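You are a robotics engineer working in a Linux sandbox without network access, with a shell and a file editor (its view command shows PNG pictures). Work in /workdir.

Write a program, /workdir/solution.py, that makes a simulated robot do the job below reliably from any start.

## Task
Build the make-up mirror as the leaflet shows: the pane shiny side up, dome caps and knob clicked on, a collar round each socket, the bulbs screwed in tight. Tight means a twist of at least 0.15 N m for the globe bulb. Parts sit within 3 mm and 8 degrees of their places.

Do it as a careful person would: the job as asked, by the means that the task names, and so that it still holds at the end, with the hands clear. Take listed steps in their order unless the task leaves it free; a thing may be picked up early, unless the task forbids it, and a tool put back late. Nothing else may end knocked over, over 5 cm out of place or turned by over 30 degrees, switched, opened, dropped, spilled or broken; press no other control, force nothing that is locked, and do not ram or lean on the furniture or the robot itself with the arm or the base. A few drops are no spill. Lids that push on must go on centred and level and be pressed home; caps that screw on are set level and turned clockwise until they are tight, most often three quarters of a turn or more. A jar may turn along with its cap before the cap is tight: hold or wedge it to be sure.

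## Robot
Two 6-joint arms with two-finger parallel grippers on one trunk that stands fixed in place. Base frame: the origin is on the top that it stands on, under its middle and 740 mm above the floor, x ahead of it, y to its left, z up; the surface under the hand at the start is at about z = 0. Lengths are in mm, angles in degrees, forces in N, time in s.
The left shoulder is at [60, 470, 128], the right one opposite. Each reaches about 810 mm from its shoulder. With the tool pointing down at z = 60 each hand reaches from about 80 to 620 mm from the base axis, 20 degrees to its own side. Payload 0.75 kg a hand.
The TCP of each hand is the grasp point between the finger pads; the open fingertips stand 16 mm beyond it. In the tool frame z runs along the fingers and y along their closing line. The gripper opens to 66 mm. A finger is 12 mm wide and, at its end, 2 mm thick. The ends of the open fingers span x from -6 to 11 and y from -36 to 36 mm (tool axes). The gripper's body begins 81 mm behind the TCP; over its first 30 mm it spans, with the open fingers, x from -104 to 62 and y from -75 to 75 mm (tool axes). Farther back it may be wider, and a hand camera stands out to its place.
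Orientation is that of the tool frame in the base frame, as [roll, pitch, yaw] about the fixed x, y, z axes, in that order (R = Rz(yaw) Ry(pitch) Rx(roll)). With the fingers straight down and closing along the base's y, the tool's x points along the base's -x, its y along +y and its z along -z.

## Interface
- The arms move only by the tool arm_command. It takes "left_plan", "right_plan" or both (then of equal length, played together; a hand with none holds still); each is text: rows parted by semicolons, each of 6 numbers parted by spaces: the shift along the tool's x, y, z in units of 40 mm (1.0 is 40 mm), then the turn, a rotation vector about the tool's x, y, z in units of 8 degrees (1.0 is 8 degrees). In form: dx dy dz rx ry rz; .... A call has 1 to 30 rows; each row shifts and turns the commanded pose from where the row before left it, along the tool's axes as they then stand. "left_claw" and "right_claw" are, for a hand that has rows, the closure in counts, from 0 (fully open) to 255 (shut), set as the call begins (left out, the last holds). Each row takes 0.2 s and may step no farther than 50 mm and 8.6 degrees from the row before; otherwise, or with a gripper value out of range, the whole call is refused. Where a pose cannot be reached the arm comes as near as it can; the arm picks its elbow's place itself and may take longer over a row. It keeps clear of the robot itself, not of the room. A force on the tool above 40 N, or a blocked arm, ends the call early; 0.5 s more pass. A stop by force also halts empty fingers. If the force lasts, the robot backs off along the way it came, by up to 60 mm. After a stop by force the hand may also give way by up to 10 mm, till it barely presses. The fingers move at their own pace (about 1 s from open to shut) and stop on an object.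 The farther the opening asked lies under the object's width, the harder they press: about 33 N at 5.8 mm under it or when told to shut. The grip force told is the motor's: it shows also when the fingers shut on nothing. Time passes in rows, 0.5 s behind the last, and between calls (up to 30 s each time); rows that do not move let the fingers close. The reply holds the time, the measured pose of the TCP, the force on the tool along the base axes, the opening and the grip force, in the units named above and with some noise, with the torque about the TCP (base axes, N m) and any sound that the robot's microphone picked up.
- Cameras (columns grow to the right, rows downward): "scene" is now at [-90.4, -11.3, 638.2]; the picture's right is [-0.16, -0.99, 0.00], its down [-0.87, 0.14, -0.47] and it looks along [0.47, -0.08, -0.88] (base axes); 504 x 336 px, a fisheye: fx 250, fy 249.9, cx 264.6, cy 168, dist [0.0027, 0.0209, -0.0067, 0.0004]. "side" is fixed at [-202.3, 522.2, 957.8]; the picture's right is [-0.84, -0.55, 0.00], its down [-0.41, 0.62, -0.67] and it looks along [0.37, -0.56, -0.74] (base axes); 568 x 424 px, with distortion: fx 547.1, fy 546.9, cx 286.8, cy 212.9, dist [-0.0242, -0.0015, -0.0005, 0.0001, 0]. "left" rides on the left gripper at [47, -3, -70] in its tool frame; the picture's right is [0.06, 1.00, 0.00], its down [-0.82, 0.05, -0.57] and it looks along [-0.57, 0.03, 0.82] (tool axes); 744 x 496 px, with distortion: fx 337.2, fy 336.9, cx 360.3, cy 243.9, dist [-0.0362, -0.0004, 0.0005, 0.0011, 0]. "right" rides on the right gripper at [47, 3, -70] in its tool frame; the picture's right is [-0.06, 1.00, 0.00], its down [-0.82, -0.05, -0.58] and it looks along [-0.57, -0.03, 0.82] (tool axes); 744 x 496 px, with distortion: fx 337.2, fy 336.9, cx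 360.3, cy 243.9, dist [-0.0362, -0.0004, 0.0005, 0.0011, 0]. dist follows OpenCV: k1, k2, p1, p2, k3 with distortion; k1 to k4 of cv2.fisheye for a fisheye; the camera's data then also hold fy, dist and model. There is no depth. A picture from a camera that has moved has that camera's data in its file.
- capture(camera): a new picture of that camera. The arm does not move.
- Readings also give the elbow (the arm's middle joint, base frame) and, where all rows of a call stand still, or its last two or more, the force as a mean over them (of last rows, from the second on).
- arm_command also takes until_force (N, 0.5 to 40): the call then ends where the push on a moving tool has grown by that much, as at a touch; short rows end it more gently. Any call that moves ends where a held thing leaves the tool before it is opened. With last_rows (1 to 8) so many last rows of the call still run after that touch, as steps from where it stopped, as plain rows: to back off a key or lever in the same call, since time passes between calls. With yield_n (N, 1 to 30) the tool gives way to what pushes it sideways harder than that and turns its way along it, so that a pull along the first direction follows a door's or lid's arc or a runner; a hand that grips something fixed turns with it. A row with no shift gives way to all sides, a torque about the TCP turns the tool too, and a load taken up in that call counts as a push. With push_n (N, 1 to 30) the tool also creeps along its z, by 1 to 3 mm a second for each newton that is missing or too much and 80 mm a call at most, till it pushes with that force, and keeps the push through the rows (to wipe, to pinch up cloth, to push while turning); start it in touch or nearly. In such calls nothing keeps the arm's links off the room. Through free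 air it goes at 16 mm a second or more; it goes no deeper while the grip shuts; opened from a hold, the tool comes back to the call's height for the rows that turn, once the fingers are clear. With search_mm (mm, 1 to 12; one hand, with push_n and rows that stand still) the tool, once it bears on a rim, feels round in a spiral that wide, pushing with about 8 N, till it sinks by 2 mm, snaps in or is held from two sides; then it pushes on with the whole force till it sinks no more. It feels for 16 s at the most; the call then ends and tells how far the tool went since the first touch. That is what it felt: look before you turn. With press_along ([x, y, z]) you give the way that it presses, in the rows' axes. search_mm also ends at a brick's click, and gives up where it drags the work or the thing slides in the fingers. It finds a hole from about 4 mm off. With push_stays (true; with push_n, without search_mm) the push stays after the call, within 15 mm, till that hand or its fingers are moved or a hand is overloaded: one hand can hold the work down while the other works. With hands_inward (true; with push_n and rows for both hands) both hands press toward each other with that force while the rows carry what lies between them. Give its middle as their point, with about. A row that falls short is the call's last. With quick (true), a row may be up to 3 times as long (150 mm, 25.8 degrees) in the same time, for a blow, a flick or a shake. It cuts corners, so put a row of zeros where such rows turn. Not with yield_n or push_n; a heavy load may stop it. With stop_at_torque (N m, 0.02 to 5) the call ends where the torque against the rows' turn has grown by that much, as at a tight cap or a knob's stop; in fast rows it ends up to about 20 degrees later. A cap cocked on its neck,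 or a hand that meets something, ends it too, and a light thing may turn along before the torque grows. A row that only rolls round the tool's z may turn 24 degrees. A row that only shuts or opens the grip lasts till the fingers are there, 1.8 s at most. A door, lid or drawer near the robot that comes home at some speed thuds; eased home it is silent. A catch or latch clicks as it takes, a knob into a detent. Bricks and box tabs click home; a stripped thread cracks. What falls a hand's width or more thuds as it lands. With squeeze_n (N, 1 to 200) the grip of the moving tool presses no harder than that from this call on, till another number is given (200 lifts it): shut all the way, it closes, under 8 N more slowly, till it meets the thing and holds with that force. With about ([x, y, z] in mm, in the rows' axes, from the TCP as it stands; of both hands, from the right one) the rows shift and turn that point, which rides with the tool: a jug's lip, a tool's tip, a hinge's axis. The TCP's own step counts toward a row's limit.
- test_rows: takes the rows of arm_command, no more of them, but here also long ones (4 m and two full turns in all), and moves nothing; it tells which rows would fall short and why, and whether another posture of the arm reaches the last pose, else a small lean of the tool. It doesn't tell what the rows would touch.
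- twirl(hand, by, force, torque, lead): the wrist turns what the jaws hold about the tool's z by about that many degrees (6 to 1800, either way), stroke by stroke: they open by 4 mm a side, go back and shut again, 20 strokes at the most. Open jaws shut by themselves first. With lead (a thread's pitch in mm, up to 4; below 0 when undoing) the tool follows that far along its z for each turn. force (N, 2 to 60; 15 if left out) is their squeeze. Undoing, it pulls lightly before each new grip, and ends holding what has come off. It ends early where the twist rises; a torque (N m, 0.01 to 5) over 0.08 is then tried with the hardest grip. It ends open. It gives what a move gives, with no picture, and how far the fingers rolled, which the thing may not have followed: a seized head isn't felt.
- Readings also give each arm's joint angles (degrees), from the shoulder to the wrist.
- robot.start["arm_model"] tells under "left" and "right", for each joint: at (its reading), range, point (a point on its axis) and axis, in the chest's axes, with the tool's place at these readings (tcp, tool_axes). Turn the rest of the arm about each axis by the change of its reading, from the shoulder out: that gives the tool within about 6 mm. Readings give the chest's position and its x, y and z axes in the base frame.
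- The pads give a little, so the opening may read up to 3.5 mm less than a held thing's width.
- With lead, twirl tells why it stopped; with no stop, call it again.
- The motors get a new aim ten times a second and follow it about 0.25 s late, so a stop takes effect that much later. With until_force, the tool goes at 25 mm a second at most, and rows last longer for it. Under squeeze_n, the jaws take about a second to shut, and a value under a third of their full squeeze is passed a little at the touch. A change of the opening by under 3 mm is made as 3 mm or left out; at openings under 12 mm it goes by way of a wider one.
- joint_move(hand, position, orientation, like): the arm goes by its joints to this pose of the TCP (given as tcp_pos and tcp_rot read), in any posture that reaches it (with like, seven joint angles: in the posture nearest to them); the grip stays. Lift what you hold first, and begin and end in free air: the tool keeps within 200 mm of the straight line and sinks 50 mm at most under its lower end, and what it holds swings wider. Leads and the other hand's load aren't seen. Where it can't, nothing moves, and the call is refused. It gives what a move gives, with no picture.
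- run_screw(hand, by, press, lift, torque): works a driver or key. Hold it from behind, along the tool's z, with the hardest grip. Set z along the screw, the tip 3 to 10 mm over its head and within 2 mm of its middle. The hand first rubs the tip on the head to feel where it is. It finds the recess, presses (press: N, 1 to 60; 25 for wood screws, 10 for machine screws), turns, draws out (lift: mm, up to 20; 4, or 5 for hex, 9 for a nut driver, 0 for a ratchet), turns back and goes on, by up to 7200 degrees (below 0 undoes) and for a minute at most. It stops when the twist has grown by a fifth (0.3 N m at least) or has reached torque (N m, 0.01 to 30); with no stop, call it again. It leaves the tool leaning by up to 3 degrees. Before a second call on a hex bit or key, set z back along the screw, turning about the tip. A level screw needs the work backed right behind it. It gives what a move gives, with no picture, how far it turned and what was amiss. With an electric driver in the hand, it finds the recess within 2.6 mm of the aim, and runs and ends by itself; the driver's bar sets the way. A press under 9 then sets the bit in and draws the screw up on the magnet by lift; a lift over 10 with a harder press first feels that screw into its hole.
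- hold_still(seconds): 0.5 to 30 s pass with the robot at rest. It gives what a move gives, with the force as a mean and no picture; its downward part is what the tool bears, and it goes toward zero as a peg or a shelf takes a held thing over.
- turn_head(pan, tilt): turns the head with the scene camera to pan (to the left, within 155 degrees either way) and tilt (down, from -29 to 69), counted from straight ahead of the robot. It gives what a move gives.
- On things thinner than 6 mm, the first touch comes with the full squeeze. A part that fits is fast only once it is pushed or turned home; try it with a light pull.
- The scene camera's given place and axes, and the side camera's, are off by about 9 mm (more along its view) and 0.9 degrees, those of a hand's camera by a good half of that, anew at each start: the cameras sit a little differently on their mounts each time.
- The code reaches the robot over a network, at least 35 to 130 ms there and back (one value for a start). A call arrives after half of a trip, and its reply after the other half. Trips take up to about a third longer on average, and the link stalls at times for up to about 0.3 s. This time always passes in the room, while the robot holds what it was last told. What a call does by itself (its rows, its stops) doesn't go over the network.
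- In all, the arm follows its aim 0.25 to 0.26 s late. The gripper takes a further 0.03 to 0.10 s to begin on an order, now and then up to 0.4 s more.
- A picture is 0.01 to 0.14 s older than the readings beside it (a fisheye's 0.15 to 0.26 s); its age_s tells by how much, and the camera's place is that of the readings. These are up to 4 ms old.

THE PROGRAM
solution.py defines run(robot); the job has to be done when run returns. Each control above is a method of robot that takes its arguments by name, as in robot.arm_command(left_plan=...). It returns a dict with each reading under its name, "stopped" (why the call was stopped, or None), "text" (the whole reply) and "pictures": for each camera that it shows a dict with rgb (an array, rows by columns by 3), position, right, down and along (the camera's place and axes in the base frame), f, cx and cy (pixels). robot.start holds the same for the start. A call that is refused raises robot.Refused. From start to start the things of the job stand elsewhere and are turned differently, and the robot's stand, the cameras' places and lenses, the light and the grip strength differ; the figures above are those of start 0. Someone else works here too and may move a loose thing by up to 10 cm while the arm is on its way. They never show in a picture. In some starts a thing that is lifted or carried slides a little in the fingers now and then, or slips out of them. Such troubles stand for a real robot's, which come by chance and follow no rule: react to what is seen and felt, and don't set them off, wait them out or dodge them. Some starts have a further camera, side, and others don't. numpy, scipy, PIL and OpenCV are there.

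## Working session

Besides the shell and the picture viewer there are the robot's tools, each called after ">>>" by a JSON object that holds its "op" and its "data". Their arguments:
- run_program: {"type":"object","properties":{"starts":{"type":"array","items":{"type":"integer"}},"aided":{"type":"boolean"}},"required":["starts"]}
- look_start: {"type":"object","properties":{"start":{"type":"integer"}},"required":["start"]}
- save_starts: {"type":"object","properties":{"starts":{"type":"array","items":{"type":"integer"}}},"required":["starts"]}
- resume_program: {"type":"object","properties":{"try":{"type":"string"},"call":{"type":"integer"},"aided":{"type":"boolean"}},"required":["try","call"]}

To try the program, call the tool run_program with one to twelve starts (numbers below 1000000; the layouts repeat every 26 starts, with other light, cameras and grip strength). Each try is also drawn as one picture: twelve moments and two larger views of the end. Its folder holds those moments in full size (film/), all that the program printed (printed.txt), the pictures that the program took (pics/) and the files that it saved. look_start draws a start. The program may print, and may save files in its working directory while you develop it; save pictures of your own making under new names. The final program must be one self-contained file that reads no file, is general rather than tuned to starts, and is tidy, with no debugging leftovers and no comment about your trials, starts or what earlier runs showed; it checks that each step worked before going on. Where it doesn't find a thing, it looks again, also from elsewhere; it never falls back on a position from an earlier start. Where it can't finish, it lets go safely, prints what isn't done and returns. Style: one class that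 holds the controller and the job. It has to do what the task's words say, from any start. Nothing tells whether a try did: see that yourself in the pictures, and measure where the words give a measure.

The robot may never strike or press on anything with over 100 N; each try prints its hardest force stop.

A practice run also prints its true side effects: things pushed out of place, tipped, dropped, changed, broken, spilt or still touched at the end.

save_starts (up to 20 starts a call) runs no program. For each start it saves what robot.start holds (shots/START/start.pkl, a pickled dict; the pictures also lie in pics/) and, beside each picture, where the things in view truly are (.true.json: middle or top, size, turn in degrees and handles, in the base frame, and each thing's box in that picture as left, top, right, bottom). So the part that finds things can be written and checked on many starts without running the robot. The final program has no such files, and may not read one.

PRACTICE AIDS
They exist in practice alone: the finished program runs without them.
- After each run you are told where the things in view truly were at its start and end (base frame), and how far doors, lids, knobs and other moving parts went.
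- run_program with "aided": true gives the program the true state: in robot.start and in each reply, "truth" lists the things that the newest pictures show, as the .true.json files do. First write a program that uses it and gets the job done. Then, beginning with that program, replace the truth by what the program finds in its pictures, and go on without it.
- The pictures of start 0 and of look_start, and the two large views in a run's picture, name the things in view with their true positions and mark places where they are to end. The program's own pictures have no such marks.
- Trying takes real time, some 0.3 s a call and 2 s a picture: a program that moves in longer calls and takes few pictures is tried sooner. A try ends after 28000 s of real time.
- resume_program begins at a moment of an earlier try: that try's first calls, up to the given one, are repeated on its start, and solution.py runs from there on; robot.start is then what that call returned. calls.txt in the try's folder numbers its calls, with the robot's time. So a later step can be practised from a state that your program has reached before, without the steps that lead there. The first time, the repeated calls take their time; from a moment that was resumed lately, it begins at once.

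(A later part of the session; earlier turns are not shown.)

View /workdir/tmp/scenes0.png

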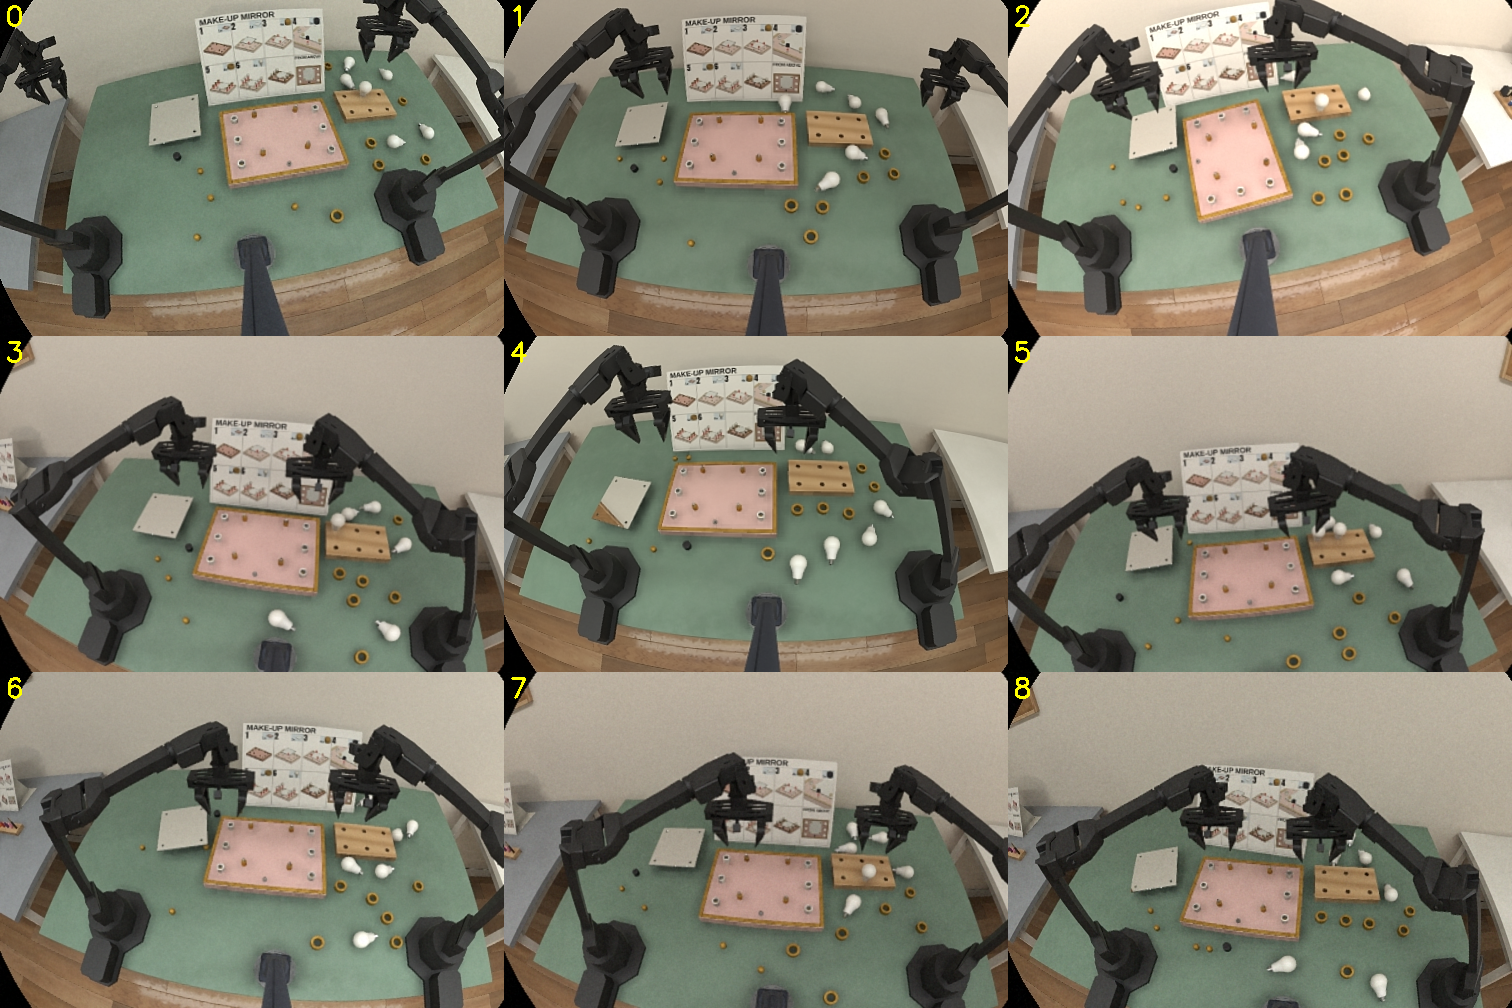

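View /workdir/tmp/scenes1.png

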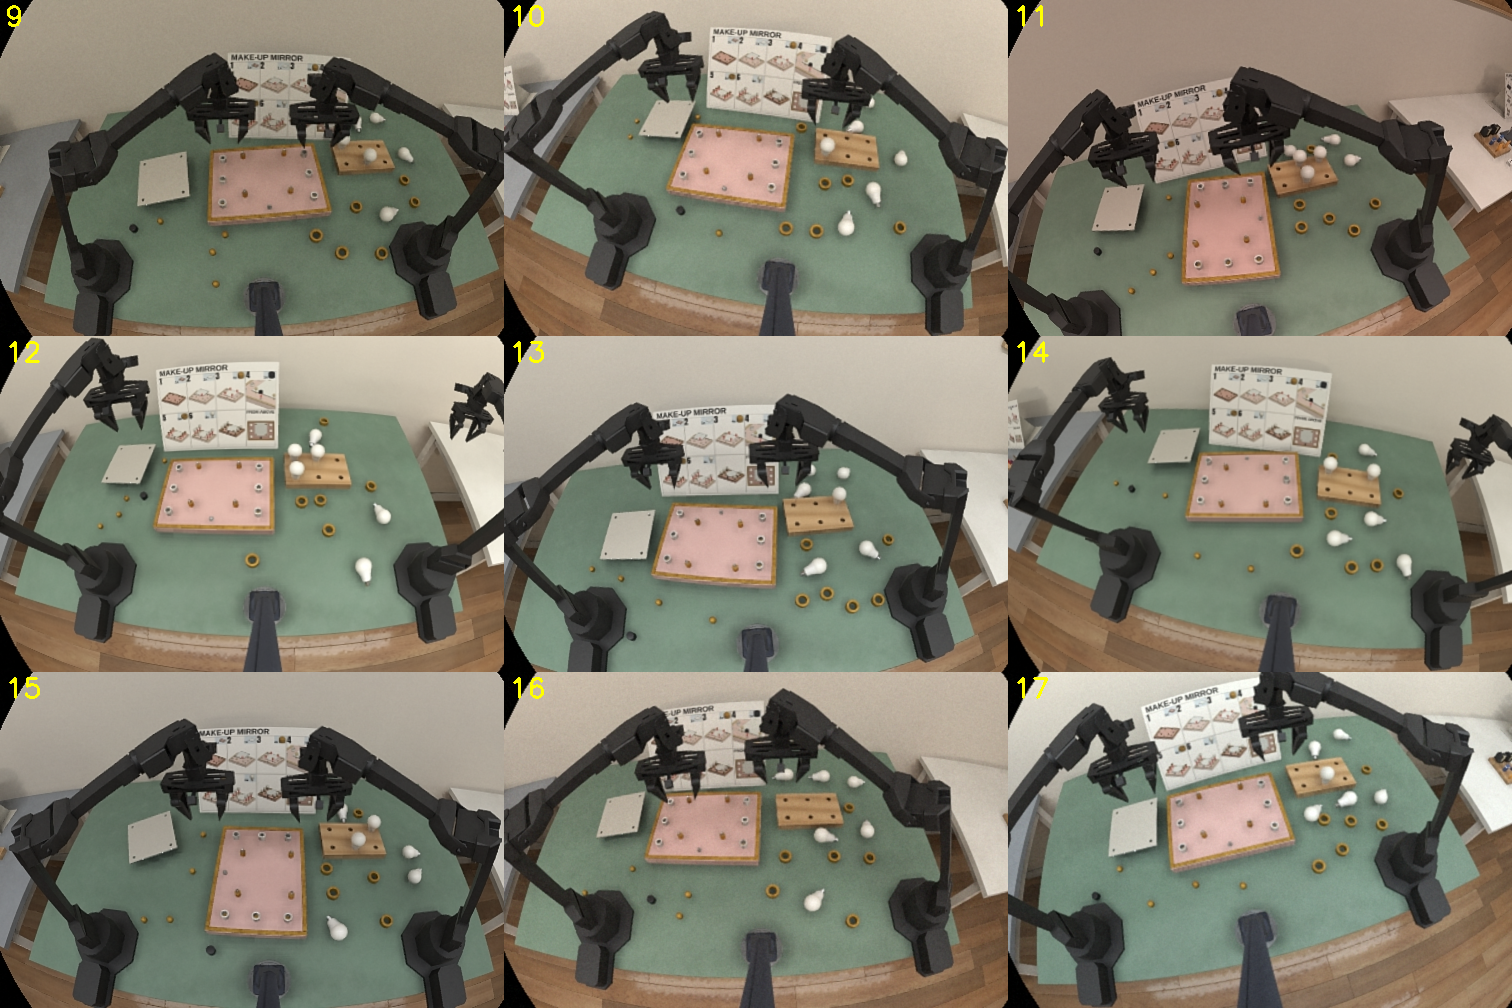

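View /workdir/tmp/scenes2.png

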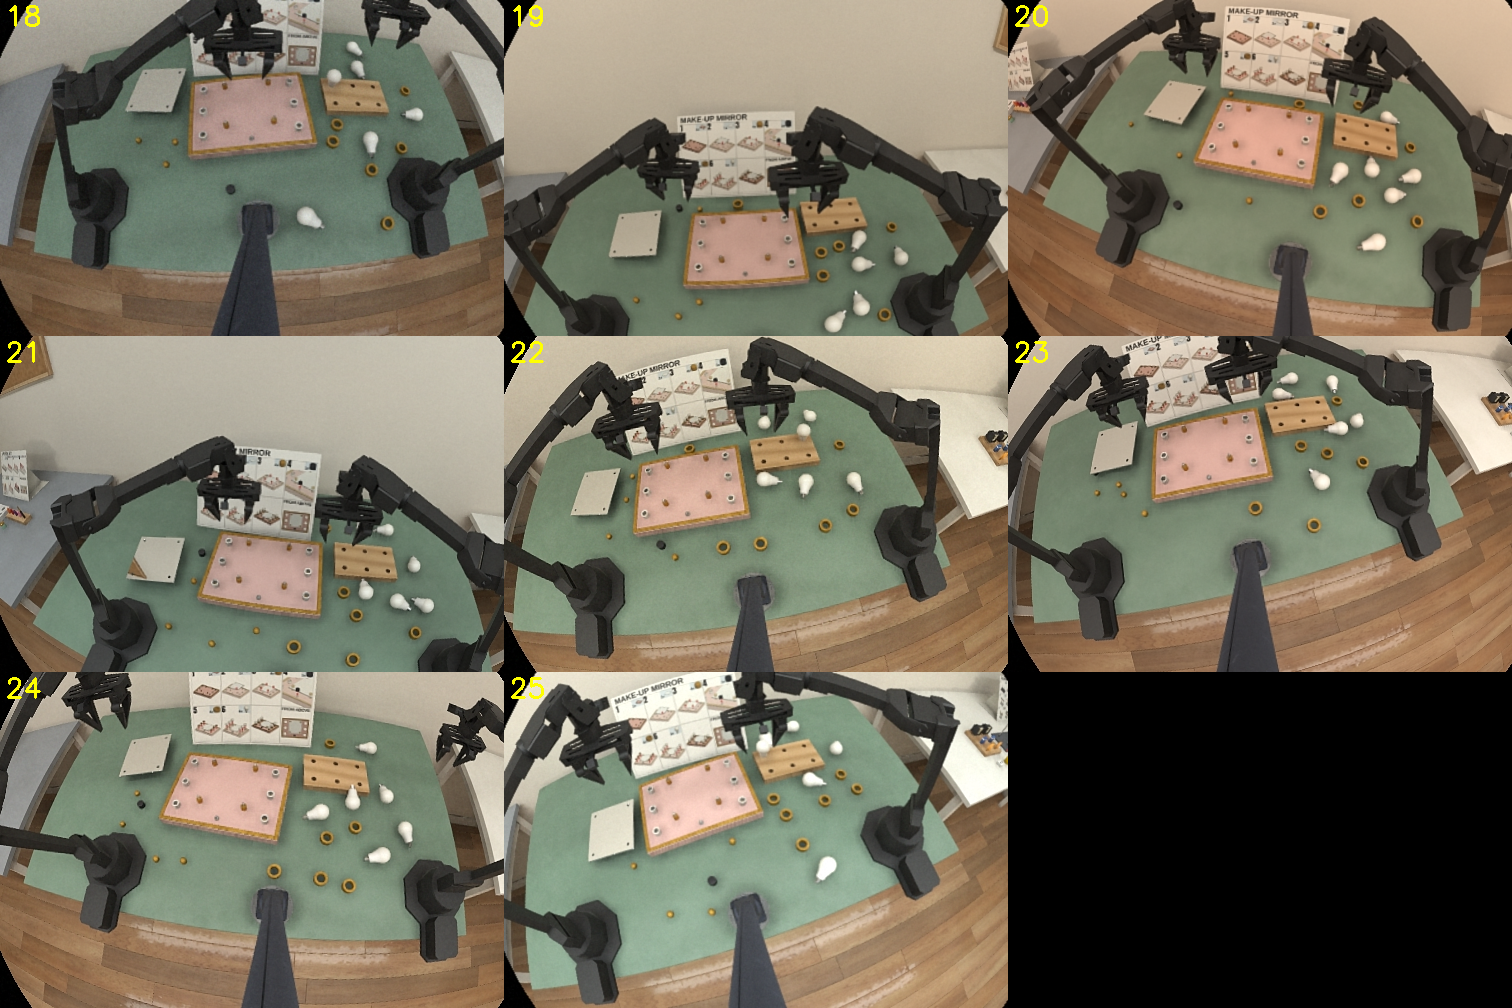

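```bash
cd /workdir; cat > tmp/truth.py <<'E'
import json,glob,pickle
def truth(s):
    out={}
    for f in glob.glob(f'/workdir/shots/{s}/pics/*.true.json'):
        for t in json.load(open(f))['things']:
            out[(t['name'],tuple(t['centre']))]=t
    return list(out.values())
if __name__=='__main__':
  for s in range(26):
    T=truth(s); d=pickle.load(open(f'/workdir/shots/{s}/start.pkl','rb'))
    print('==',s,list(d['pictures']),'L',d['left_tcp_pos'],'R',d['right_tcp_pos'],d['head pan, tilt'], d['arm_model']['left']['point'][0], d['arm_model']['right']['point'][0])
    for n in sorted(set(t['name'] for t in T)):
        print('  ',n[:12],' '.join('(%d,%d,%d|%d,%d)'%(*t['centre'],t['yaw'],t['tilt']) if n in('globe bulb','mirror frame','mirror pane') or t['tilt'] else '(%d,%d)'%tuple(t['centre'][:2]) for t in T if t['name']==n), set(tuple(t['size']) for t in T if t['name']==n) if s<3 else '')
E
python3 tmp/truth.py
```

```text
== 0 ['scene', 'right', 'left', 'side'] L [396.8, 469.9, 294.0] R [348.0, -370.8, 299.5] [-9.3, 61.9] [60.0, 470.0, -48.0] [60.0, -470.0, -48.0]
   dimmer knob (323,188) {(24.0, 24.0, 18.0)}
   dome cap (111,-127) (174,94) (69,141) (262,118) {(18.0, 18.0, 16.0)}
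   globe bulb (650,-491,18|145,74) (256,-519,18|-90,74) (288,-674,18|5,74) {(45.0, 45.0, 80.0)}
   mirror frame (326,-133,31|-89,0) {(350.0, 260.0, 62.0)}
   mirror pane (456,193,33|-88,0) {(170.0, 180.0, 5.0)}
   socket colla (188,-418) (655,-400) (270,-423) (61,-234) (438,-651) (177,-613) {(36.0, 36.0, 16.0)}
== 1 ['scene', 'right', 'left', 'side'] L [348.2, 289.4, 257.2] R [395.7, -469.2, 203.6] [1.6, 60.2] [60.0, 470.0, -48.0] [60.0, -470.0, -48.0]
   dimmer knob (269,434) {(24.0, 24.0, 18.0)}
   dome cap (305,508) (51,203) (308,337) (225,331) {(18.0, 18.0, 16.0)}
   globe bulb (625,-198,18|-80,74) (330,-264,18|-101,74) (230,-158,18|120,74) {(45.0, 45.0, 80.0)}
   mirror frame (345,100,31|-90,0) {(350.0, 260.0, 62.0)}
   mirror pane (434,449,33|-85,0) {(170.0, 180.0, 5.0)}
   socket colla (266,-381) (341,-366) (254,-274) (78,-106) (164,-56) (160,-141) {(36.0, 36.0, 16.0)}
== 2 ['scene', 'right', 'left', 'side'] L [290.1, 202.8, 272.3] R [331.9, -120.3, 222.5] [-11.6, 63.2] [60.0, 470.0, -48.0] [60.0, -470.0, -48.0]
   dimmer knob (278,219) {(24.0, 24.0, 18.0)}
   dome cap (173,340) (188,245) (334,450) (197,397) {(18.0, 18.0, 16.0)}
   globe bulb (567,-215,18|70,74) (393,-270,48|-90,0) (446,-462,18|-33,74) {(45.0, 45.0, 80.0)}
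   mirror frame (281,34,31|-174,0) {(350.0, 260.0, 62.0)}
   mirror pane (423,287,33|-87,0) {(170.0, 180.0, 5.0)}
   socket colla (102,-180) (209,-230) (96,-259) (258,-396) (289,-306) (216,-293) {(36.0, 36.0, 16.0)}
== 3 ['scene', 'right', 'left', 'side'] L [329.5, 257.0, 255.7] R [349.1, -52.3, 220.0] [8.2, 47.2] [60.0, 470.0, -48.0] [60.0, -470.0, -48.0]
   dimmer knob (286,306) 
   dome cap (228,397) (59,245) (172,337) (475,522) 
   globe bulb (99,-8,18|-114,74) (370,-376,18|119,74) (94,-291,18|45,74) 
   mirror frame (317,82,31|-91,0) 
   mirror pane (388,436,33|-90,0) 
   socket colla (240,-228) (494,-393) (179,-198) (19,-219) (261,-158) (192,-328) 
== 4 ['scene', 'right', 'left', 'side'] L [320.7, 268.7, 302.8] R [350.2, -43.1, 219.9] [1.2, 57.6] [60.0, 470.0, -48.0] [60.0, -470.0, -48.0]
   dimmer knob (181,231) 
   dome cap (523,294) (165,337) (521,346) (173,595) 
   globe bulb (219,-301,18|-24,74) (560,-131,18|-115,74) (170,-177,18|176,74) 
   mirror frame (345,150,31|-90,0) 
   mirror pane (317,493,33|-101,0) 
   socket colla (294,-247) (312,-167) (480,-328) (399,-358) (164,-1) (306,-87) 
== 5 ['scene', 'right', 'left', 'side'] L [348.2, 230.1, 222.2] R [335.7, -105.5, 220.7] [-4.6, 41.3] [60.0, 470.0, -48.0] [60.0, -470.0, -48.0]
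   dimmer knob (277,465) 
   dome cap (209,249) (504,249) (124,330) (154,104) 
   globe bulb (311,-247,18|-83,74) (262,-455,18|-156,74) (489,-421,18|-1,74) 
   mirror frame (347,41,31|-88,0) 
   mirror pane (467,386,33|-80,0) 
   socket colla (74,-208) (137,-196) (234,-279) (652,-247) (149,-369) (76,-63) 
== 6 ['scene', 'right', 'left', 'side'] L [320.4, 147.1, 221.7] R [317.8, -153.7, 254.8] [6.6, 52.5] [60.0, 470.0, -48.0] [60.0, -470.0, -48.0]
   dimmer knob (507,251) 
   dome cap (124,303) (358,253) (530,171) (330,486) 
   globe bulb (321,-215,18|-114,74) (625,-304,18|107,74) (96,-238,18|-73,74) 
   mirror frame (345,50,31|-90,0) 
   mirror pane (415,349,33|-74,0) 
   socket colla (86,-333) (256,-173) (159,-312) (82,-105) (220,-270) (268,-442) 
== 7 ['scene', 'right', 'left', 'side'] L [338.7, 97.8, 220.7] R [350.3, -226.9, 222.3] [4.6, 46.7] [60.0, 470.0, -48.0] [60.0, -470.0, -48.0]
   dimmer knob (354,505) 
   dome cap (94,35) (150,144) (228,418) (282,534) 
   globe bulb (523,-221,18|85,74) (393,-270,48|-90,0) (615,-262,18|-171,74) 
   mirror frame (345,50,31|-90,0) 
   mirror pane (471,371,33|-87,0) 
   socket colla (290,-328) (153,-44) (350,-433) (222,-444) (208,-180) (26,-144) 
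== 8 ['scene', 'right', 'left', 'side'] L [360.9, 209.9, 222.0] R [349.8, -47.5, 220.1] [6.3, 43.3] [60.0, 470.0, -48.0] [60.0, -470.0, -48.0]
   dimmer knob (172,170) 
   dome cap (158,220) (156,259) (188,403) (242,449) 
   globe bulb (532,-133,18|-91,73) (135,15,18|109,74) (400,-316,18|5,74) 
   mirror frame (345,150,31|-90,0) 
   mirror pane (394,491,33|-70,0) 
   socket colla (298,-87) (282,-233) (289,-161) (132,-161) (329,-381) (259,-345) 
== 9 ['scene', 'right', 'left', 'side'] L [343.8, 77.7, 221.2] R [316.6, -155.2, 222.9] [-4.0, 53.2] [60.0, 470.0, -48.0] [60.0, -470.0, -48.0]
   dimmer knob (202,382) 
   dome cap (228,296) (132,132) (44,122) (183,98) 
   globe bulb (589,-399,18|-180,74) (393,-370,48|-90,0) (417,-555,18|-132,74) 
   mirror frame (346,-27,31|-88,0) 
   mirror pane (369,302,33|-79,0) 
   socket colla (161,-153) (239,-293) (232,-508) (103,-217) (83,-334) (320,-502) 
== 10 ['scene', 'right', 'left', 'side'] L [332.9, 294.6, 263.5] R [344.5, -75.8, 220.3] [8.4, 57.9] [60.0, 470.0, -48.0] [60.0, -470.0, -48.0]
   dimmer knob (141,298) 
   dome cap (98,172) (504,361) (461,614) (382,603) 
   globe bulb (393,-96,48|-90,0) (269,-255,18|-158,74) (691,-275,18|-6,74) 
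   mirror frame (317,181,31|-90,0) 
   mirror pane (467,465,33|-88,0) 
   socket colla (311,-171) (138,-3) (175,-334) (291,-101) (500,-15) (141,-85) 
== 11 ['scene', 'right', 'left', 'side'] L [304.9, 178.5, 277.6] R [274.1, -87.9, 274.3] [-15.1, 47.7] [60.0, 470.0, -48.0] [60.0, -470.0, -48.0]
   dimmer knob (295,455) 
   dome cap (453,191) (241,195) (198,253) (150,325) 
   globe bulb (431,-473,18|-78,74) (385,-268,48|-91,0) (554,-436,18|52,74) 
   mirror frame (298,9,31|-8,0) 
   mirror pane (436,373,33|-99,0) 
   socket colla (310,-219) (174,-345) (236,-288) (233,-197) (532,-347) (239,-459) 
== 12 ['scene', 'right', 'left', 'side'] L [334.1, 316.3, 310.2] R [401.4, -595.3, 246.0] [0.1, 57.7] [60.0, 470.0, -48.0] [60.0, -470.0, -48.0]
   dimmer knob (335,398) 
   dome cap (327,466) (265,477) (220,539) (486,359) 
   globe bulb (393,-96,48|-90,0) (83,-268,18|-167,74) (266,-356,18|12,74) 
   mirror frame (337,148,31|-91,0) 
   mirror pane (462,492,33|-93,0) 
   socket colla (215,-182) (686,-235) (315,-168) (370,-350) (128,33) (310,-110) 
== 13 ['scene', 'right', 'left', 'side'] L [359.7, 211.9, 222.9] R [340.2, -91.5, 222.3] [-5.3, 49.9] [60.0, 470.0, -48.0] [60.0, -470.0, -48.0]
   dimmer knob (22,340) 
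   dome cap (194,402) (123,266) (73,112) (223,524) 
   globe bulb (591,-227,18|20,74) (193,-168,18|105,74) (563,-371,18|-47,74) 
   mirror frame (302,98,31|83,0) 
   mirror pane (336,396,33|-90,0) 
   socket colla (70,-257) (107,-125) (260,-436) (74,-337) (276,-165) (117,-195) 
== 14 ['scene', 'right', 'left', 'side'] L [352.9, 469.7, 257.9] R [395.3, -470.7, 203.1] [9.3, 57.5] [60.0, 470.0, -48.0] [60.0, -470.0, -48.0]
   dimmer knob (303,577) 
   dome cap (319,665) (117,252) (108,95) (297,430) 
   globe bulb (606,-251,18|-89,74) (230,-140,18|-76,74) (310,-255,18|-79,74) 
   mirror frame (375,165,31|99,0) 
   mirror pane (507,475,33|-82,0) 
   socket colla (315,-112) (551,-113) (162,-256) (432,-353) (149,-179) (177,-22) 
== 15 ['scene', 'right', 'left', 'side'] L [320.4, 146.7, 251.5] R [338.3, -99.3, 221.4] [1.2, 52.5] [60.0, 470.0, -48.0] [60.0, -470.0, -48.0]
   dimmer knob (75,149) 
   dome cap (144,358) (457,225) (153,277) (313,236) 
   globe bulb (138,-173,18|23,74) (393,-270,48|-90,0) (288,-469,18|-52,74) 
   mirror frame (292,30,31|178,0) 
   mirror pane (431,407,33|-67,0) 
   socket colla (290,-316) (652,-247) (147,-327) (242,-180) (323,-169) (558,-324) 
== 16 ['scene', 'right', 'left', 'side'] L [308.2, 172.6, 242.9] R [345.1, -72.7, 249.9] [-2.6, 57.8] [60.0, 470.0, -48.0] [60.0, -470.0, -48.0]
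   dimmer knob (137,312) 
   dome cap (92,221) (238,397) (150,570) 
   globe bulb (349,-355,18|-16,74) (592,-97,18|90,74) (321,-210,18|-99,74) (585,-233,18|81,73) 
   mirror frame (380,166,31|-93,0) 
   mirror pane (441,489,33|-85,0) 
   socket colla (263,-78) (56,-244) (242,-337) (439,-315) (157,-36) (255,-224) 
== 17 ['scene', 'right', 'left', 'side'] L [302.5, 182.5, 251.4] R [325.8, -134.6, 244.7] [-14.6, 61.7] [60.0, 470.0, -48.0] [60.0, -470.0, -48.0]
   dimmer knob (187,460) 
   dome cap (131,269) (259,370) (126,7) (159,132) 
   globe bulb (552,-346,18|163,74) (393,-320,48|-90,0) (303,-497,18|-50,74) 
   mirror frame (338,16,31|-90,0) 
   mirror pane (383,312,33|-91,0) 
   socket colla (429,-504) (238,-347) (201,-444) (156,-284) (126,-201) (264,-268) 
== 18 ['scene', 'right', 'left', 'side'] L [287.6, 17.7, 220.2] R [336.3, -303.7, 285.7] [-3.5, 68.8] [60.0, 470.0, -48.0] [60.0, -470.0, -48.0]
   dimmer knob (89,68) 
   dome cap (167,254) (237,234) (250,358) (439,419) 
   globe bulb (0,-132,18|-123,74) (201,-332,18|178,74) (315,-519,18|81,74) 
   mirror frame (320,17,31|-86,0) 
   mirror pane (426,322,33|-98,0) 
   socket colla (274,-241) (127,-321) (421,-534) (194,-440) (-26,-342) (218,-218) 
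== 19 ['scene', 'right', 'left', 'side'] L [367.5, 197.0, 221.6] R [266.1, -111.4, 274.6] [-4.7, 41.6] [60.0, 470.0, -48.0] [60.0, -470.0, -48.0]
   dimmer knob (511,265) 
   dome cap (161,355) (505,187) (165,163) (121,220) 
   globe bulb (311,-321,18|142,74) (238,-449,18|-10,74) (78,-196,18|-51,74) 
   mirror frame (334,31,31|-90,0) 
   mirror pane (384,397,33|-85,0) 
   socket colla (309,-259) (217,-187) (64,-333) (295,-198) (516,51) (352,-470) 
== 20 ['scene', 'right', 'left', 'side'] L [391.9, 337.0, 222.1] R [346.7, -65.5, 220.0] [12.4, 60.7] [60.0, 470.0, -48.0] [60.0, -470.0, -48.0]
   dimmer knob (84,331) 
   dome cap (522,309) (145,139) (326,644) 
   globe bulb (85,-199,18|112,74) (305,-316,18|110,74) (319,-189,18|152,73) (265,-88,18|157,73) 
   mirror frame (345,150,31|-90,0) 
   mirror pane (436,493,33|-96,0) 
   socket colla (514,61) (202,-156) (169,-342) (151,-53) (566,-146) (425,-333) 
== 21 ['scene', 'right', 'left', 'side'] L [371.0, 191.0, 221.9] R [340.1, -91.1, 220.4] [10.2, 41.4] [60.0, 470.0, -48.0] [60.0, -470.0, -48.0]
   dimmer knob (389,322) 
   dome cap (115,336) (278,312) (98,200) (160,92) 
   globe bulb (326,-211,18|-23,73) (278,-327,18|-112,74) (601,-222,18|160,74) 
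   mirror frame (348,102,31|-89,0) 
   mirror pane (317,460,33|-80,0) 
   socket colla (128,-13) (237,-182) (104,-171) (311,-145) (571,-88) (185,-366) 
== 22 ['scene', 'right', 'left', 'side'] L [296.0, 192.5, 269.2] R [344.5, -78.3, 220.3] [-10.7, 61.3] [60.0, 470.0, -48.0] [60.0, -470.0, -48.0]
   dimmer knob (176,242) 
   dome cap (134,201) (449,362) (232,430) (356,375) 
   globe bulb (324,-101,18|-99,74) (587,-135,18|-18,74) (260,-365,18|-164,74) 
   mirror frame (345,150,31|-90,0) 
   mirror pane (398,498,33|-98,0) 
   socket colla (516,146) (139,62) (148,-227) (131,-39) (432,-372) (179,-324) 
== 23 ['scene', 'right', 'left', 'side'] L [361.3, 208.8, 221.5] R [341.8, -83.7, 220.7] [-15.4, 68.8] [60.0, 470.0, -48.0] [60.0, -470.0, -48.0]
   dimmer knob (408,469) 
   dome cap (286,347) (327,367) (203,276) (322,455) 
   globe bulb (328,-354,18|-15,73) (173,-235,18|16,74) (353,-448,18|-44,74) 
   mirror frame (344,55,31|-94,0) 
   mirror pane (466,378,33|-96,0) 
   socket colla (134,-44) (249,-293) (47,-180) (294,-224) (454,-414) (195,-393) 
== 24 ['scene', 'right', 'left', 'side'] L [268.8, 363.6, 344.1] R [395.4, -470.9, 203.6] [4.6, 65.7] [60.0, 470.0, -48.0] [60.0, -470.0, -48.0]
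   dimmer knob (267,439) 
   dome cap (194,486) (95,333) (99,249) (311,473) 
   globe bulb (338,-215,26|179,101) (378,-332,18|-88,73) (156,-278,18|102,74) 
   mirror frame (320,160,31|-96,0) 
   mirror pane (462,487,33|-82,0) 
   socket colla (95,2) (70,-195) (85,-119) (576,-160) (202,-135) (244,-221) 
== 25 ['scene', 'right', 'left', 'side'] L [302.4, 183.3, 293.8] R [323.1, -141.6, 221.6] [-18.4, 65.4] [60.0, 470.0, -48.0] [60.0, -470.0, -48.0]
   dimmer knob (113,67) 
   dome cap (230,286) (205,-16) (35,91) (61,201) 
   globe bulb (315,-314,18|-113,74) (437,-460,18|-37,74) (39,-217,18|125,74) 
   mirror frame (376,56,31|-88,0) 
   mirror pane (365,346,33|-93,0) 
   socket colla (241,-314) (296,-170) (232,-185) (130,-193) (319,-414) (249,-437) 
```

```bash
cd /workdir; python3 -c "
import cv2,numpy as np
ims=[cv2.imread(f'shots/{s}/pics/000_{c}.png')[::-1,::-1] for s,c in [(7,'left'),(4,'right'),(18,'left'),(11,'right')]]
cv2.imwrite('tmp/a.png',np.vstack([np.hstack(ims[:2]),np.hstack(ims[2:])]))
"
```

```text
(no output)
```

View /workdir/tmp/a.png

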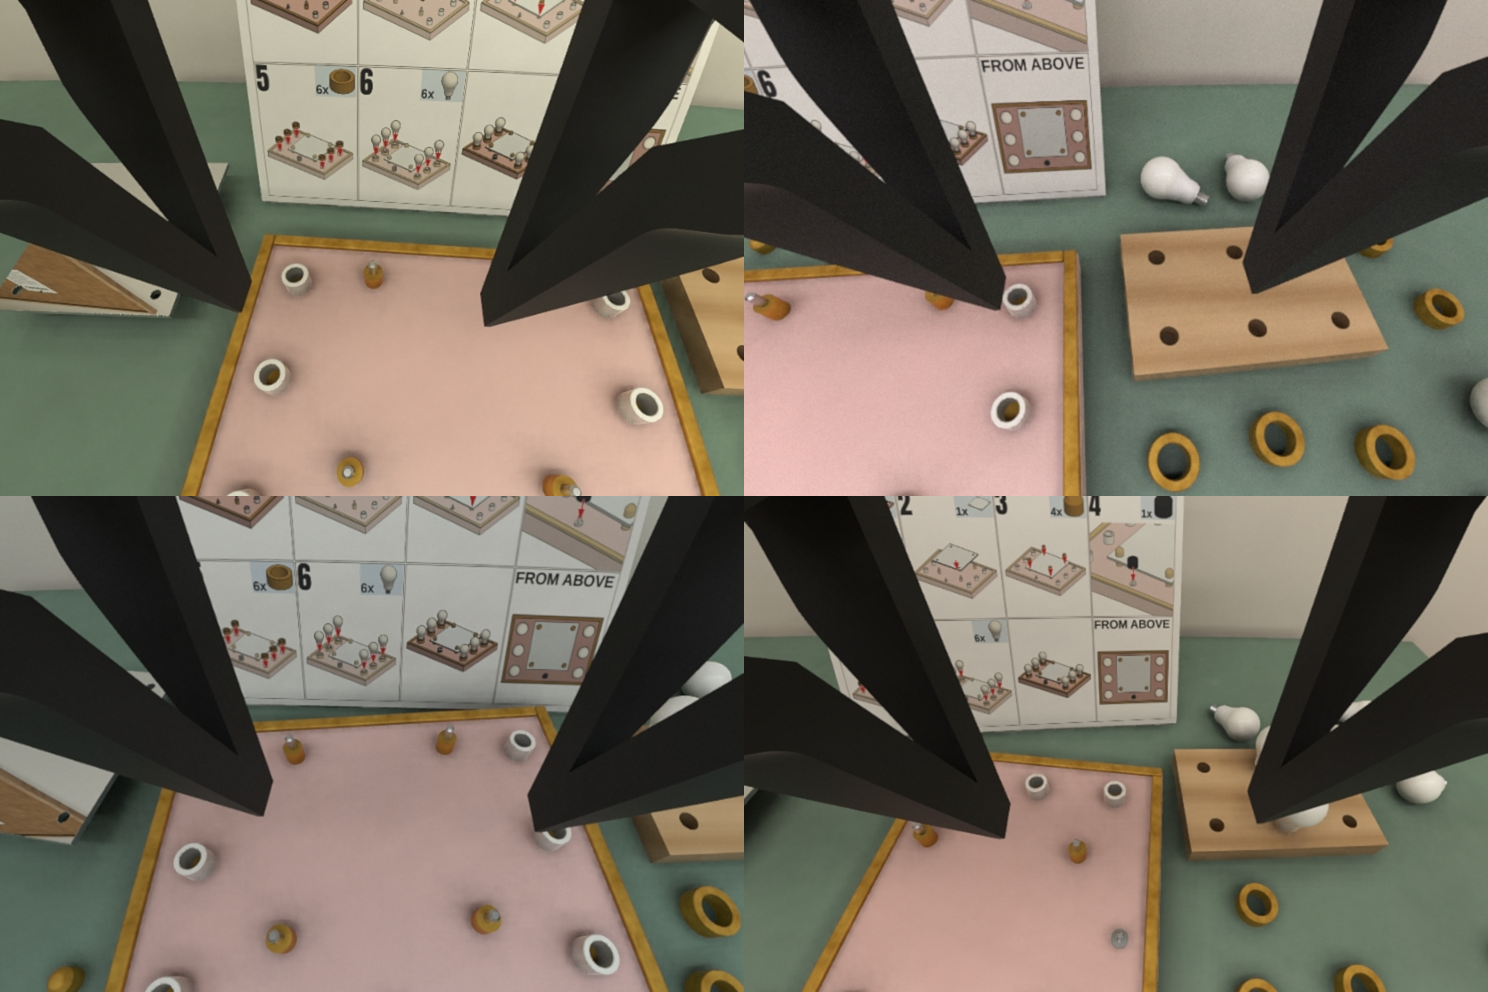

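```bash
cd /workdir; cat > solution.py <<'E'
import numpy as np, time, os
from scipy.spatial.transform import Rotation as Rot
def show(tag,r,t0):
    print('---',tag,'real %.2f'%(time.time()-t0),'pics',list(r.get('pictures',{})),'stopped',r.get('stopped')); print(r['text']); 
def pose(az,tilt,roll=0):
    R=Rot.from_euler('z',az,degrees=True)*Rot.from_euler('y',-tilt,degrees=True)*Rot.from_matrix(np.diag([-1.,1,-1]))*Rot.from_euler('z',roll,degrees=True)
    return [float(v) for v in R.as_euler('xyz',degrees=True)]
def run(robot):
    print(os.getcwd(), os.listdir('.'))
    print(robot.start.keys()); print(robot.start.get('truth'))
    t=time.time(); r=robot.arm_command(right_plan='0 0 0 0 0 0'); show('zero',r,t); print(r.keys())
    t=time.time(); r=robot.arm_command(right_plan='0 0 0.5 0 0 0;0 0 0.5 0 0 0'); show('down40',r,t)
    t=time.time(); r=robot.arm_command(right_plan='0 0 0 0 0 0'); show('zero',r,t)
    t=time.time(); r=robot.hold_still(seconds=1); show('hold',r,t)
    t=time.time(); r=robot.capture(camera='right'); show('cap',r,t); print(r.keys())
    t=time.time(); r=robot.test_rows(right_plan='0 0 -10 0 0 0'); print('test',time.time()-t,r)
    t=time.time(); r=robot.joint_move(hand='right',position=[450,-150,260],orientation=pose(10,50)); show('jm',r,t)
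    r=robot.capture(camera='right')
    r=robot.joint_move(hand='right',position=[480,-220,260],orientation=pose(10,60)); r=robot.capture(camera='right')
    r=robot.joint_move(hand='right',position=[470,-90,260],orientation=pose(20,60)); r=robot.capture(camera='right')
    r=robot.capture(camera='side')
    r=robot.joint_move(hand='right',position=[300,-300,260],orientation=pose(20,0))
    for p,az in [([270,-133,130],20),([400,-200,130],0),([260,-520,100],0),([190,-418,70],0)]:
        r=robot.joint_move(hand='right',position=p,orientation=pose(az,0)); r=robot.capture(camera='right')
    for p,az,tl in [([323,188,70],-40,0),([262,118,70],-40,0),([330,200,150],0,30),([300,250,60],0,70)]:
        r=robot.joint_move(hand='left',position=p,orientation=pose(az,tl)); r=robot.capture(camera='left')
    t=time.time(); r=robot.turn_head(pan=0,tilt=60); show('head',r,t)
E
```

```text
(no output)
```

>>> {"op": "run_program", "data": {"starts": [0], "aided": true}}

```text
start 0: the program ran to its end; ended at 28 s after 31 calls; force stops 0; side effects: none; picture: runs/003_start0/film.png
truly, at the start (base frame, mm): mirror frame middle [326.0, -133.0, 31.0], turned -89.0 degrees; mirror pane middle [456.0, 193.0, 33.0], turned -88.0 degrees; socket collar middle [188.0, -418.0, 8.0], turned 68.0 degrees; socket collar middle [655.0, -400.0, 8.0], turned 86.0 degrees; socket collar middle [270.0, -423.0, 8.0], turned -12.0 degrees; socket collar middle [61.0, -234.0, 8.0], turned -155.0 degrees; socket collar middle [438.0, -651.0, 8.0], turned -72.0 degrees; socket collar middle [177.0, -613.0, 8.0], turned 61.0 degrees; dome cap middle [111.0, -127.0, 8.0], turned 49.0 degrees; dome cap middle [174.0, 94.0, 8.0], turned 177.0 degrees; dome cap middle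 [69.0, 141.0, 8.0], turned 53.0 degrees; dome cap middle [262.0, 118.0, 8.0], turned 88.0 degrees; dimmer knob middle [323.0, 188.0, 9.0], turned 58.0 degrees; globe bulb middle [650.0, -491.0, 18.0], turned 145.0 degrees; globe bulb middle [256.0, -519.0, 18.0], turned -90.0 degrees; globe bulb middle [288.0, -674.0, 18.0], turned 5.0 degrees
truly, at the end (base frame, mm): mirror frame middle [326.0, -133.0, 31.0], turned -89.0 degrees; mirror pane middle [456.0, 193.0, 33.0], turned -88.0 degrees; socket collar middle [188.0, -418.0, 8.0], turned 68.0 degrees; socket collar middle [655.0, -400.0, 8.0], turned 86.0 degrees; socket collar middle [270.0, -423.0, 8.0], turned -12.0 degrees; socket collar middle [61.0, -234.0, 8.0], turned -155.0 degrees; socket collar middle [438.0, -651.0, 8.0], turned -72.0 degrees; socket collar middle [177.0, -613.0, 8.0], turned 61.0 degrees; dome cap middle [111.0, -127.0, 8.0], turned 49.0 degrees; dome cap middle [174.0, 94.0, 8.0], turned 177.0 degrees; dome cap middle [69.0, 141.0, 8.0], turned 53.0 degrees; dome cap middle [262.0, 118.0, 8.0], turned 88.0 degrees; dimmer knob middle [323.0, 188.0, 9.0], turned 58.0 degrees; globe bulb middle [650.0, -491.0, 18.0], turned 145.0 degrees; globe bulb middle [256.0, -519.0, 18.0], turned -90.0 degrees; globe bulb middle [288.0, -674.0, 18.0], turned 5.0 degrees
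: 49.0, 'tilt': 0, 'foot_top_z': [0.0, 16.0]}, {'name': 'dome cap', 'centre': [174.0, 94.0, 8.0], 'size': [18.0, 18.0, 16.0], 'yaw': 177.0, 'tilt': 0, 'foot_top_z': [0.0, 16.0]}, {'name': 'dome cap', 'centre': [69.0, 141.0, 8.0], 'size': [18.0, 18.0, 16.0], 'yaw': 53.0, 'tilt': 0, 'foot_top_z': [0.0, 16.0]}, {'name': 'dome cap', 'centre': [262.0, 118.0, 8.0], 'size': [18.0, 18.0, 16.0], 'yaw': 88.0, 'tilt': 0, 'foot_top_z': [0.0, 16.0]}, {'name': 'dimmer knob', 'centre': [323.0, 188.0, 9.0], 'size': [24.0, 24.0, 18.0], 'yaw': 58.0, 'tilt': 0, 'foot_top_z': [0.0, 18.0]}, {'name': 'globe bulb', 'centre': [650.0, -491.0, 18.0], 'size': [45.0, 45.0, 80.0], 'yaw': 145.0, 'tilt': 74, 'foot_top_z': [-15.0, 50.0]}, {'name': 'globe bulb', 'centre': [256.0, -519.0, 18.0], 'size': [45.0, 45.0, 80.0], 'yaw': -90.0, 'tilt': 74, 'foot_top_z': [-15.0, 50.0]}, {'name': 'globe bulb', 'centre': [288.0, -674.0, 18.0], 'size': [45.0, 45.0, 80.0], 'yaw': 5.0, 'tilt': 74, 'foot_top_z': [-15.0, 50.0]}], 'pictures': {}}
--- jm real 1.25 pics [] stopped None
time: 6.5
left_tcp_pos: [396.8, 470.0, 294.0]
left_tcp_rot: [179.8, -0.8, 179.8]
left_force: [0.0, 0.2, 0.4]
left_ft_torque: [0.07, 0.08, 0.04]
left_gripper_width: 66.0
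left_grasp_force: 0.1
left_joint angles: [0.2, -2.5, 0.0, 80.3, -0.2, 103.0, -0.1]
left_elbow: [107.1, 470.0, 429.9]
right_tcp_pos: [448.3, -153.0, 250.3]
right_tcp_rot: [-178.8, 48.6, -169.5]
right_force: [-6.3, -9.0, -2.6]
right_ft_torque: [-0.1, 0.22, -0.18]
right_gripper_width: 66.0
right_grasp_force: 0.0
right_joint angles: [50.7, 4.3, 0.0, 93.4, -40.7, 50.0, 58.4]
right_elbow: [111.9, -406.0, 423.0]
chest position: [0.0, 0.1, 128.0]
chest axes: [[1.0, 0.0, 0.0], [0.0, 1.0, 0.0], [0.0, 0.0, 1.0]]
head pan, tilt: [-9.3, 61.9]
--- head real 0.79 pics [] stopped None
time: 27.6
left_tcp_pos: [300.6, 249.8, 58.3]
left_tcp_rot: [180.0, 69.7, 180.0]
left_force: [1.6, -0.9, 4.7]
left_ft_torque: [-0.04, 0.18, -0.2]
left_gripper_width: 66.0
left_grasp_force: 0.1
left_joint angles: [76.4, 12.2, 0.0, 147.3, 84.7, -66.3, -21.8]
left_elbow: [89.0, 352.1, 408.9]
right_tcp_pos: [188.1, -418.8, 68.3]
right_tcp_rot: [-179.7, -0.5, 180.0]
right_force: [4.1, 0.9, 0.7]
right_ft_torque: [-0.07, 0.12, 0.05]
right_gripper_width: 66.0
right_grasp_force: 0.0
right_joint angles: [21.9, -35.5, 0.0, 153.1, -0.1, 63.0, 21.9]
right_elbow: [-56.9, -516.9, 406.9]
chest position: [0.0, 0.1, 128.0]
chest axes: [[1.0, 0.0, 0.0], [0.0, 1.0, 0.0], [0.0, 0.0, 1.0]]
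head pan, tilt: [0.0, 60.1]
```

```bash
cd /workdir; ls -R runs/003_start0 | head -80; cut -c1-300 runs/003_start0/printed.txt | grep -v '^left_\|^chest\|^head' | head -90; cat runs/003_start0/calls.txt | cut -c1-150 | head
```

```text
runs/003_start0:
calls.txt
film
film.png
pics
printed.txt
solution.py

runs/003_start0/film:
00_0s.png
01_0s.png
02_6s.png
03_6s.png
04_11s.png
05_11s.png
06_18s.png
07_18s.png
08_23s.png
09_23s.png
10_28s.png
11_28s.png

runs/003_start0/pics:
000_left.json
000_left.png
000_right.json
000_right.png
000_scene.json
000_scene.png
000_side.json
000_side.png
005_right.json
005_right.png
009_right.json
009_right.png
011_right.json
011_right.png
013_right.json
013_right.png
014_side.json
014_side.png
018_right.json
018_right.png
020_right.json
020_right.png
022_right.json
022_right.png
025_right.json
025_right.png
027_left.json
027_left.png
029_left.json
029_left.png
031_left.json
031_left.png
034_left.json
034_left.png
/workdir/runs/003_start0 ['.link', 'solution.py', 'printed.txt', 'pics']
dict_keys(['stopped', 'text', 'time', 'left_tcp_pos', 'left_tcp_rot', 'left_force', 'left_ft_torque', 'left_gripper_width', 'left_grasp_force', 'left_joint angles', 'left_elbow', 'right_tcp_pos', 'right_tcp_rot', 'right_force', 'right_ft_torque', 'right_gripper_width', 'right_grasp_force', 'right_jo
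[{'name': 'mirror frame', 'centre': [326.0, -133.0, 31.0], 'size': [350.0, 260.0, 62.0], 'yaw': -89.0, 'tilt': 0, 'foot_top_z': [0.0, 62.0]}, {'name': 'mirror pane', 'centre': [456.0, 193.0, 33.0], 'size': [170.0, 180.0, 5.0], 'yaw': -88.0, 'tilt': 0, 'foot_top_z': [30.0, 35.0]}, {'name': 'socket co
--- zero real 0.64 pics [] stopped None
time: 0.8
right_tcp_pos: [348.7, -370.5, 299.3]
right_tcp_rot: [-179.9, -0.6, -179.9]
right_force: [4.0, 1.7, 4.5]
right_mean force: [3.49, 1.32, 4.22]
right_ft_torque: [-0.12, 0.28, 0.01]
right_gripper_width: 66.0
right_grasp_force: 0.1
right_joint angles: [19.0, -8.5, 0.0, 85.8, 0.1, 103.3, 18.9]
right_elbow: [74.0, -465.2, 434.1]
right joints allow a turn about the tool's z of: [150.0, -190.0]
dict_keys(['stopped', 'text', 'time', 'left_tcp_pos', 'left_tcp_rot', 'left_force', 'left_mean force', 'left_ft_torque', 'left_gripper_width', 'left_grasp_force', 'left_joint angles', 'left_elbow', 'right_tcp_pos', 'right_tcp_rot', 'right_force', 'right_mean force', 'right_ft_torque', 'right_gripper
--- down40 real 0.59 pics [] stopped None
time: 1.9
right_tcp_pos: [349.2, -370.2, 258.9]
right_tcp_rot: [-179.7, -1.1, -179.9]
right_force: [10.7, 4.0, 4.7]
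right_ft_torque: [-0.04, 0.22, 0.01]
right_gripper_width: 66.0
right_grasp_force: 0.0
right_joint angles: [19.0, -9.1, 0.0, 94.3, 0.1, 96.0, 18.9]
right_elbow: [71.0, -465.9, 434.1]
right joints allow a turn about the tool's z of: [150.0, -190.0]
--- zero real 0.47 pics [] stopped None
time: 2.8
right_tcp_pos: [349.1, -370.2, 258.5]
right_tcp_rot: [-179.7, -1.1, -179.9]
right_force: [10.1, 3.1, 5.8]
right_mean force: [10.14, 3.67, 5.03]
right_ft_torque: [-0.09, 0.25, -0.02]
right_gripper_width: 66.0
right_grasp_force: 0.0
right_joint angles: [19.0, -9.1, 0.0, 94.5, 0.1, 95.9, 18.9]
right_elbow: [70.0, -466.0, 434.1]
right joints allow a turn about the tool's z of: [150.0, -190.0]
--- hold real 1.05 pics [] stopped None
time: 4.4
right_tcp_pos: [349.2, -370.2, 258.0]
right_tcp_rot: [-179.7, -1.1, -179.9]
right_force: [9.8, 4.0, 5.5]
right_mean force: [9.6, 3.55, 5.44]
right_ft_torque: [-0.09, 0.29, 0.02]
right_gripper_width: 66.0
right_grasp_force: 0.0
right_joint angles: [19.0, -9.2, 0.0, 94.5, 0.1, 95.8, 18.9]
right_elbow: [70.0, -466.0, 434.1]
--- cap real 0.90 pics ['right'] stopped None
taken
dict_keys(['stopped', 'text', 'taken', 'truth', 'pictures'])
test 0.21934103965759277 {'stopped': None, 'text': 'right hand would fall short: row 1 (row 1: joint 5 at its end (1 is at the shoulder); short by 260.0 mm and 0.0 degrees; no clear posture reaches the last pose from here)', 'right hand would fall short': 'row 1 (row 1: joint 5 at its end (1 is at t
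--- jm real 1.25 pics [] stopped None
time: 6.5
right_tcp_pos: [448.3, -153.0, 250.3]
right_tcp_rot: [-178.8, 48.6, -169.5]
right_force: [-6.3, -9.0, -2.6]
right_ft_torque: [-0.1, 0.22, -0.18]
right_gripper_width: 66.0
right_grasp_force: 0.0
right_joint angles: [50.7, 4.3, 0.0, 93.4, -40.7, 50.0, 58.4]
right_elbow: [111.9, -406.0, 423.0]
--- head real 0.79 pics [] stopped None
time: 27.6
right_tcp_pos: [188.1, -418.8, 68.3]
right_tcp_rot: [-179.7, -0.5, 180.0]
right_force: [4.1, 0.9, 0.7]
right_ft_torque: [-0.07, 0.12, 0.05]
right_gripper_width: 66.0
right_grasp_force: 0.0
right_joint angles: [21.9, -35.5, 0.0, 153.1, -0.1, 63.0, 21.9]
right_elbow: [-56.9, -516.9, 406.9]
1 0.8 s arm_command
2 1.9 s arm_command
3 2.8 s arm_command
4 4.4 s hold_still
5 4.6 s capture
6 4.7 s test_rows
7 6.5 s joint_move
8 6.6 s capture
9 7.8 s joint_move
10 8.0 s capture
```

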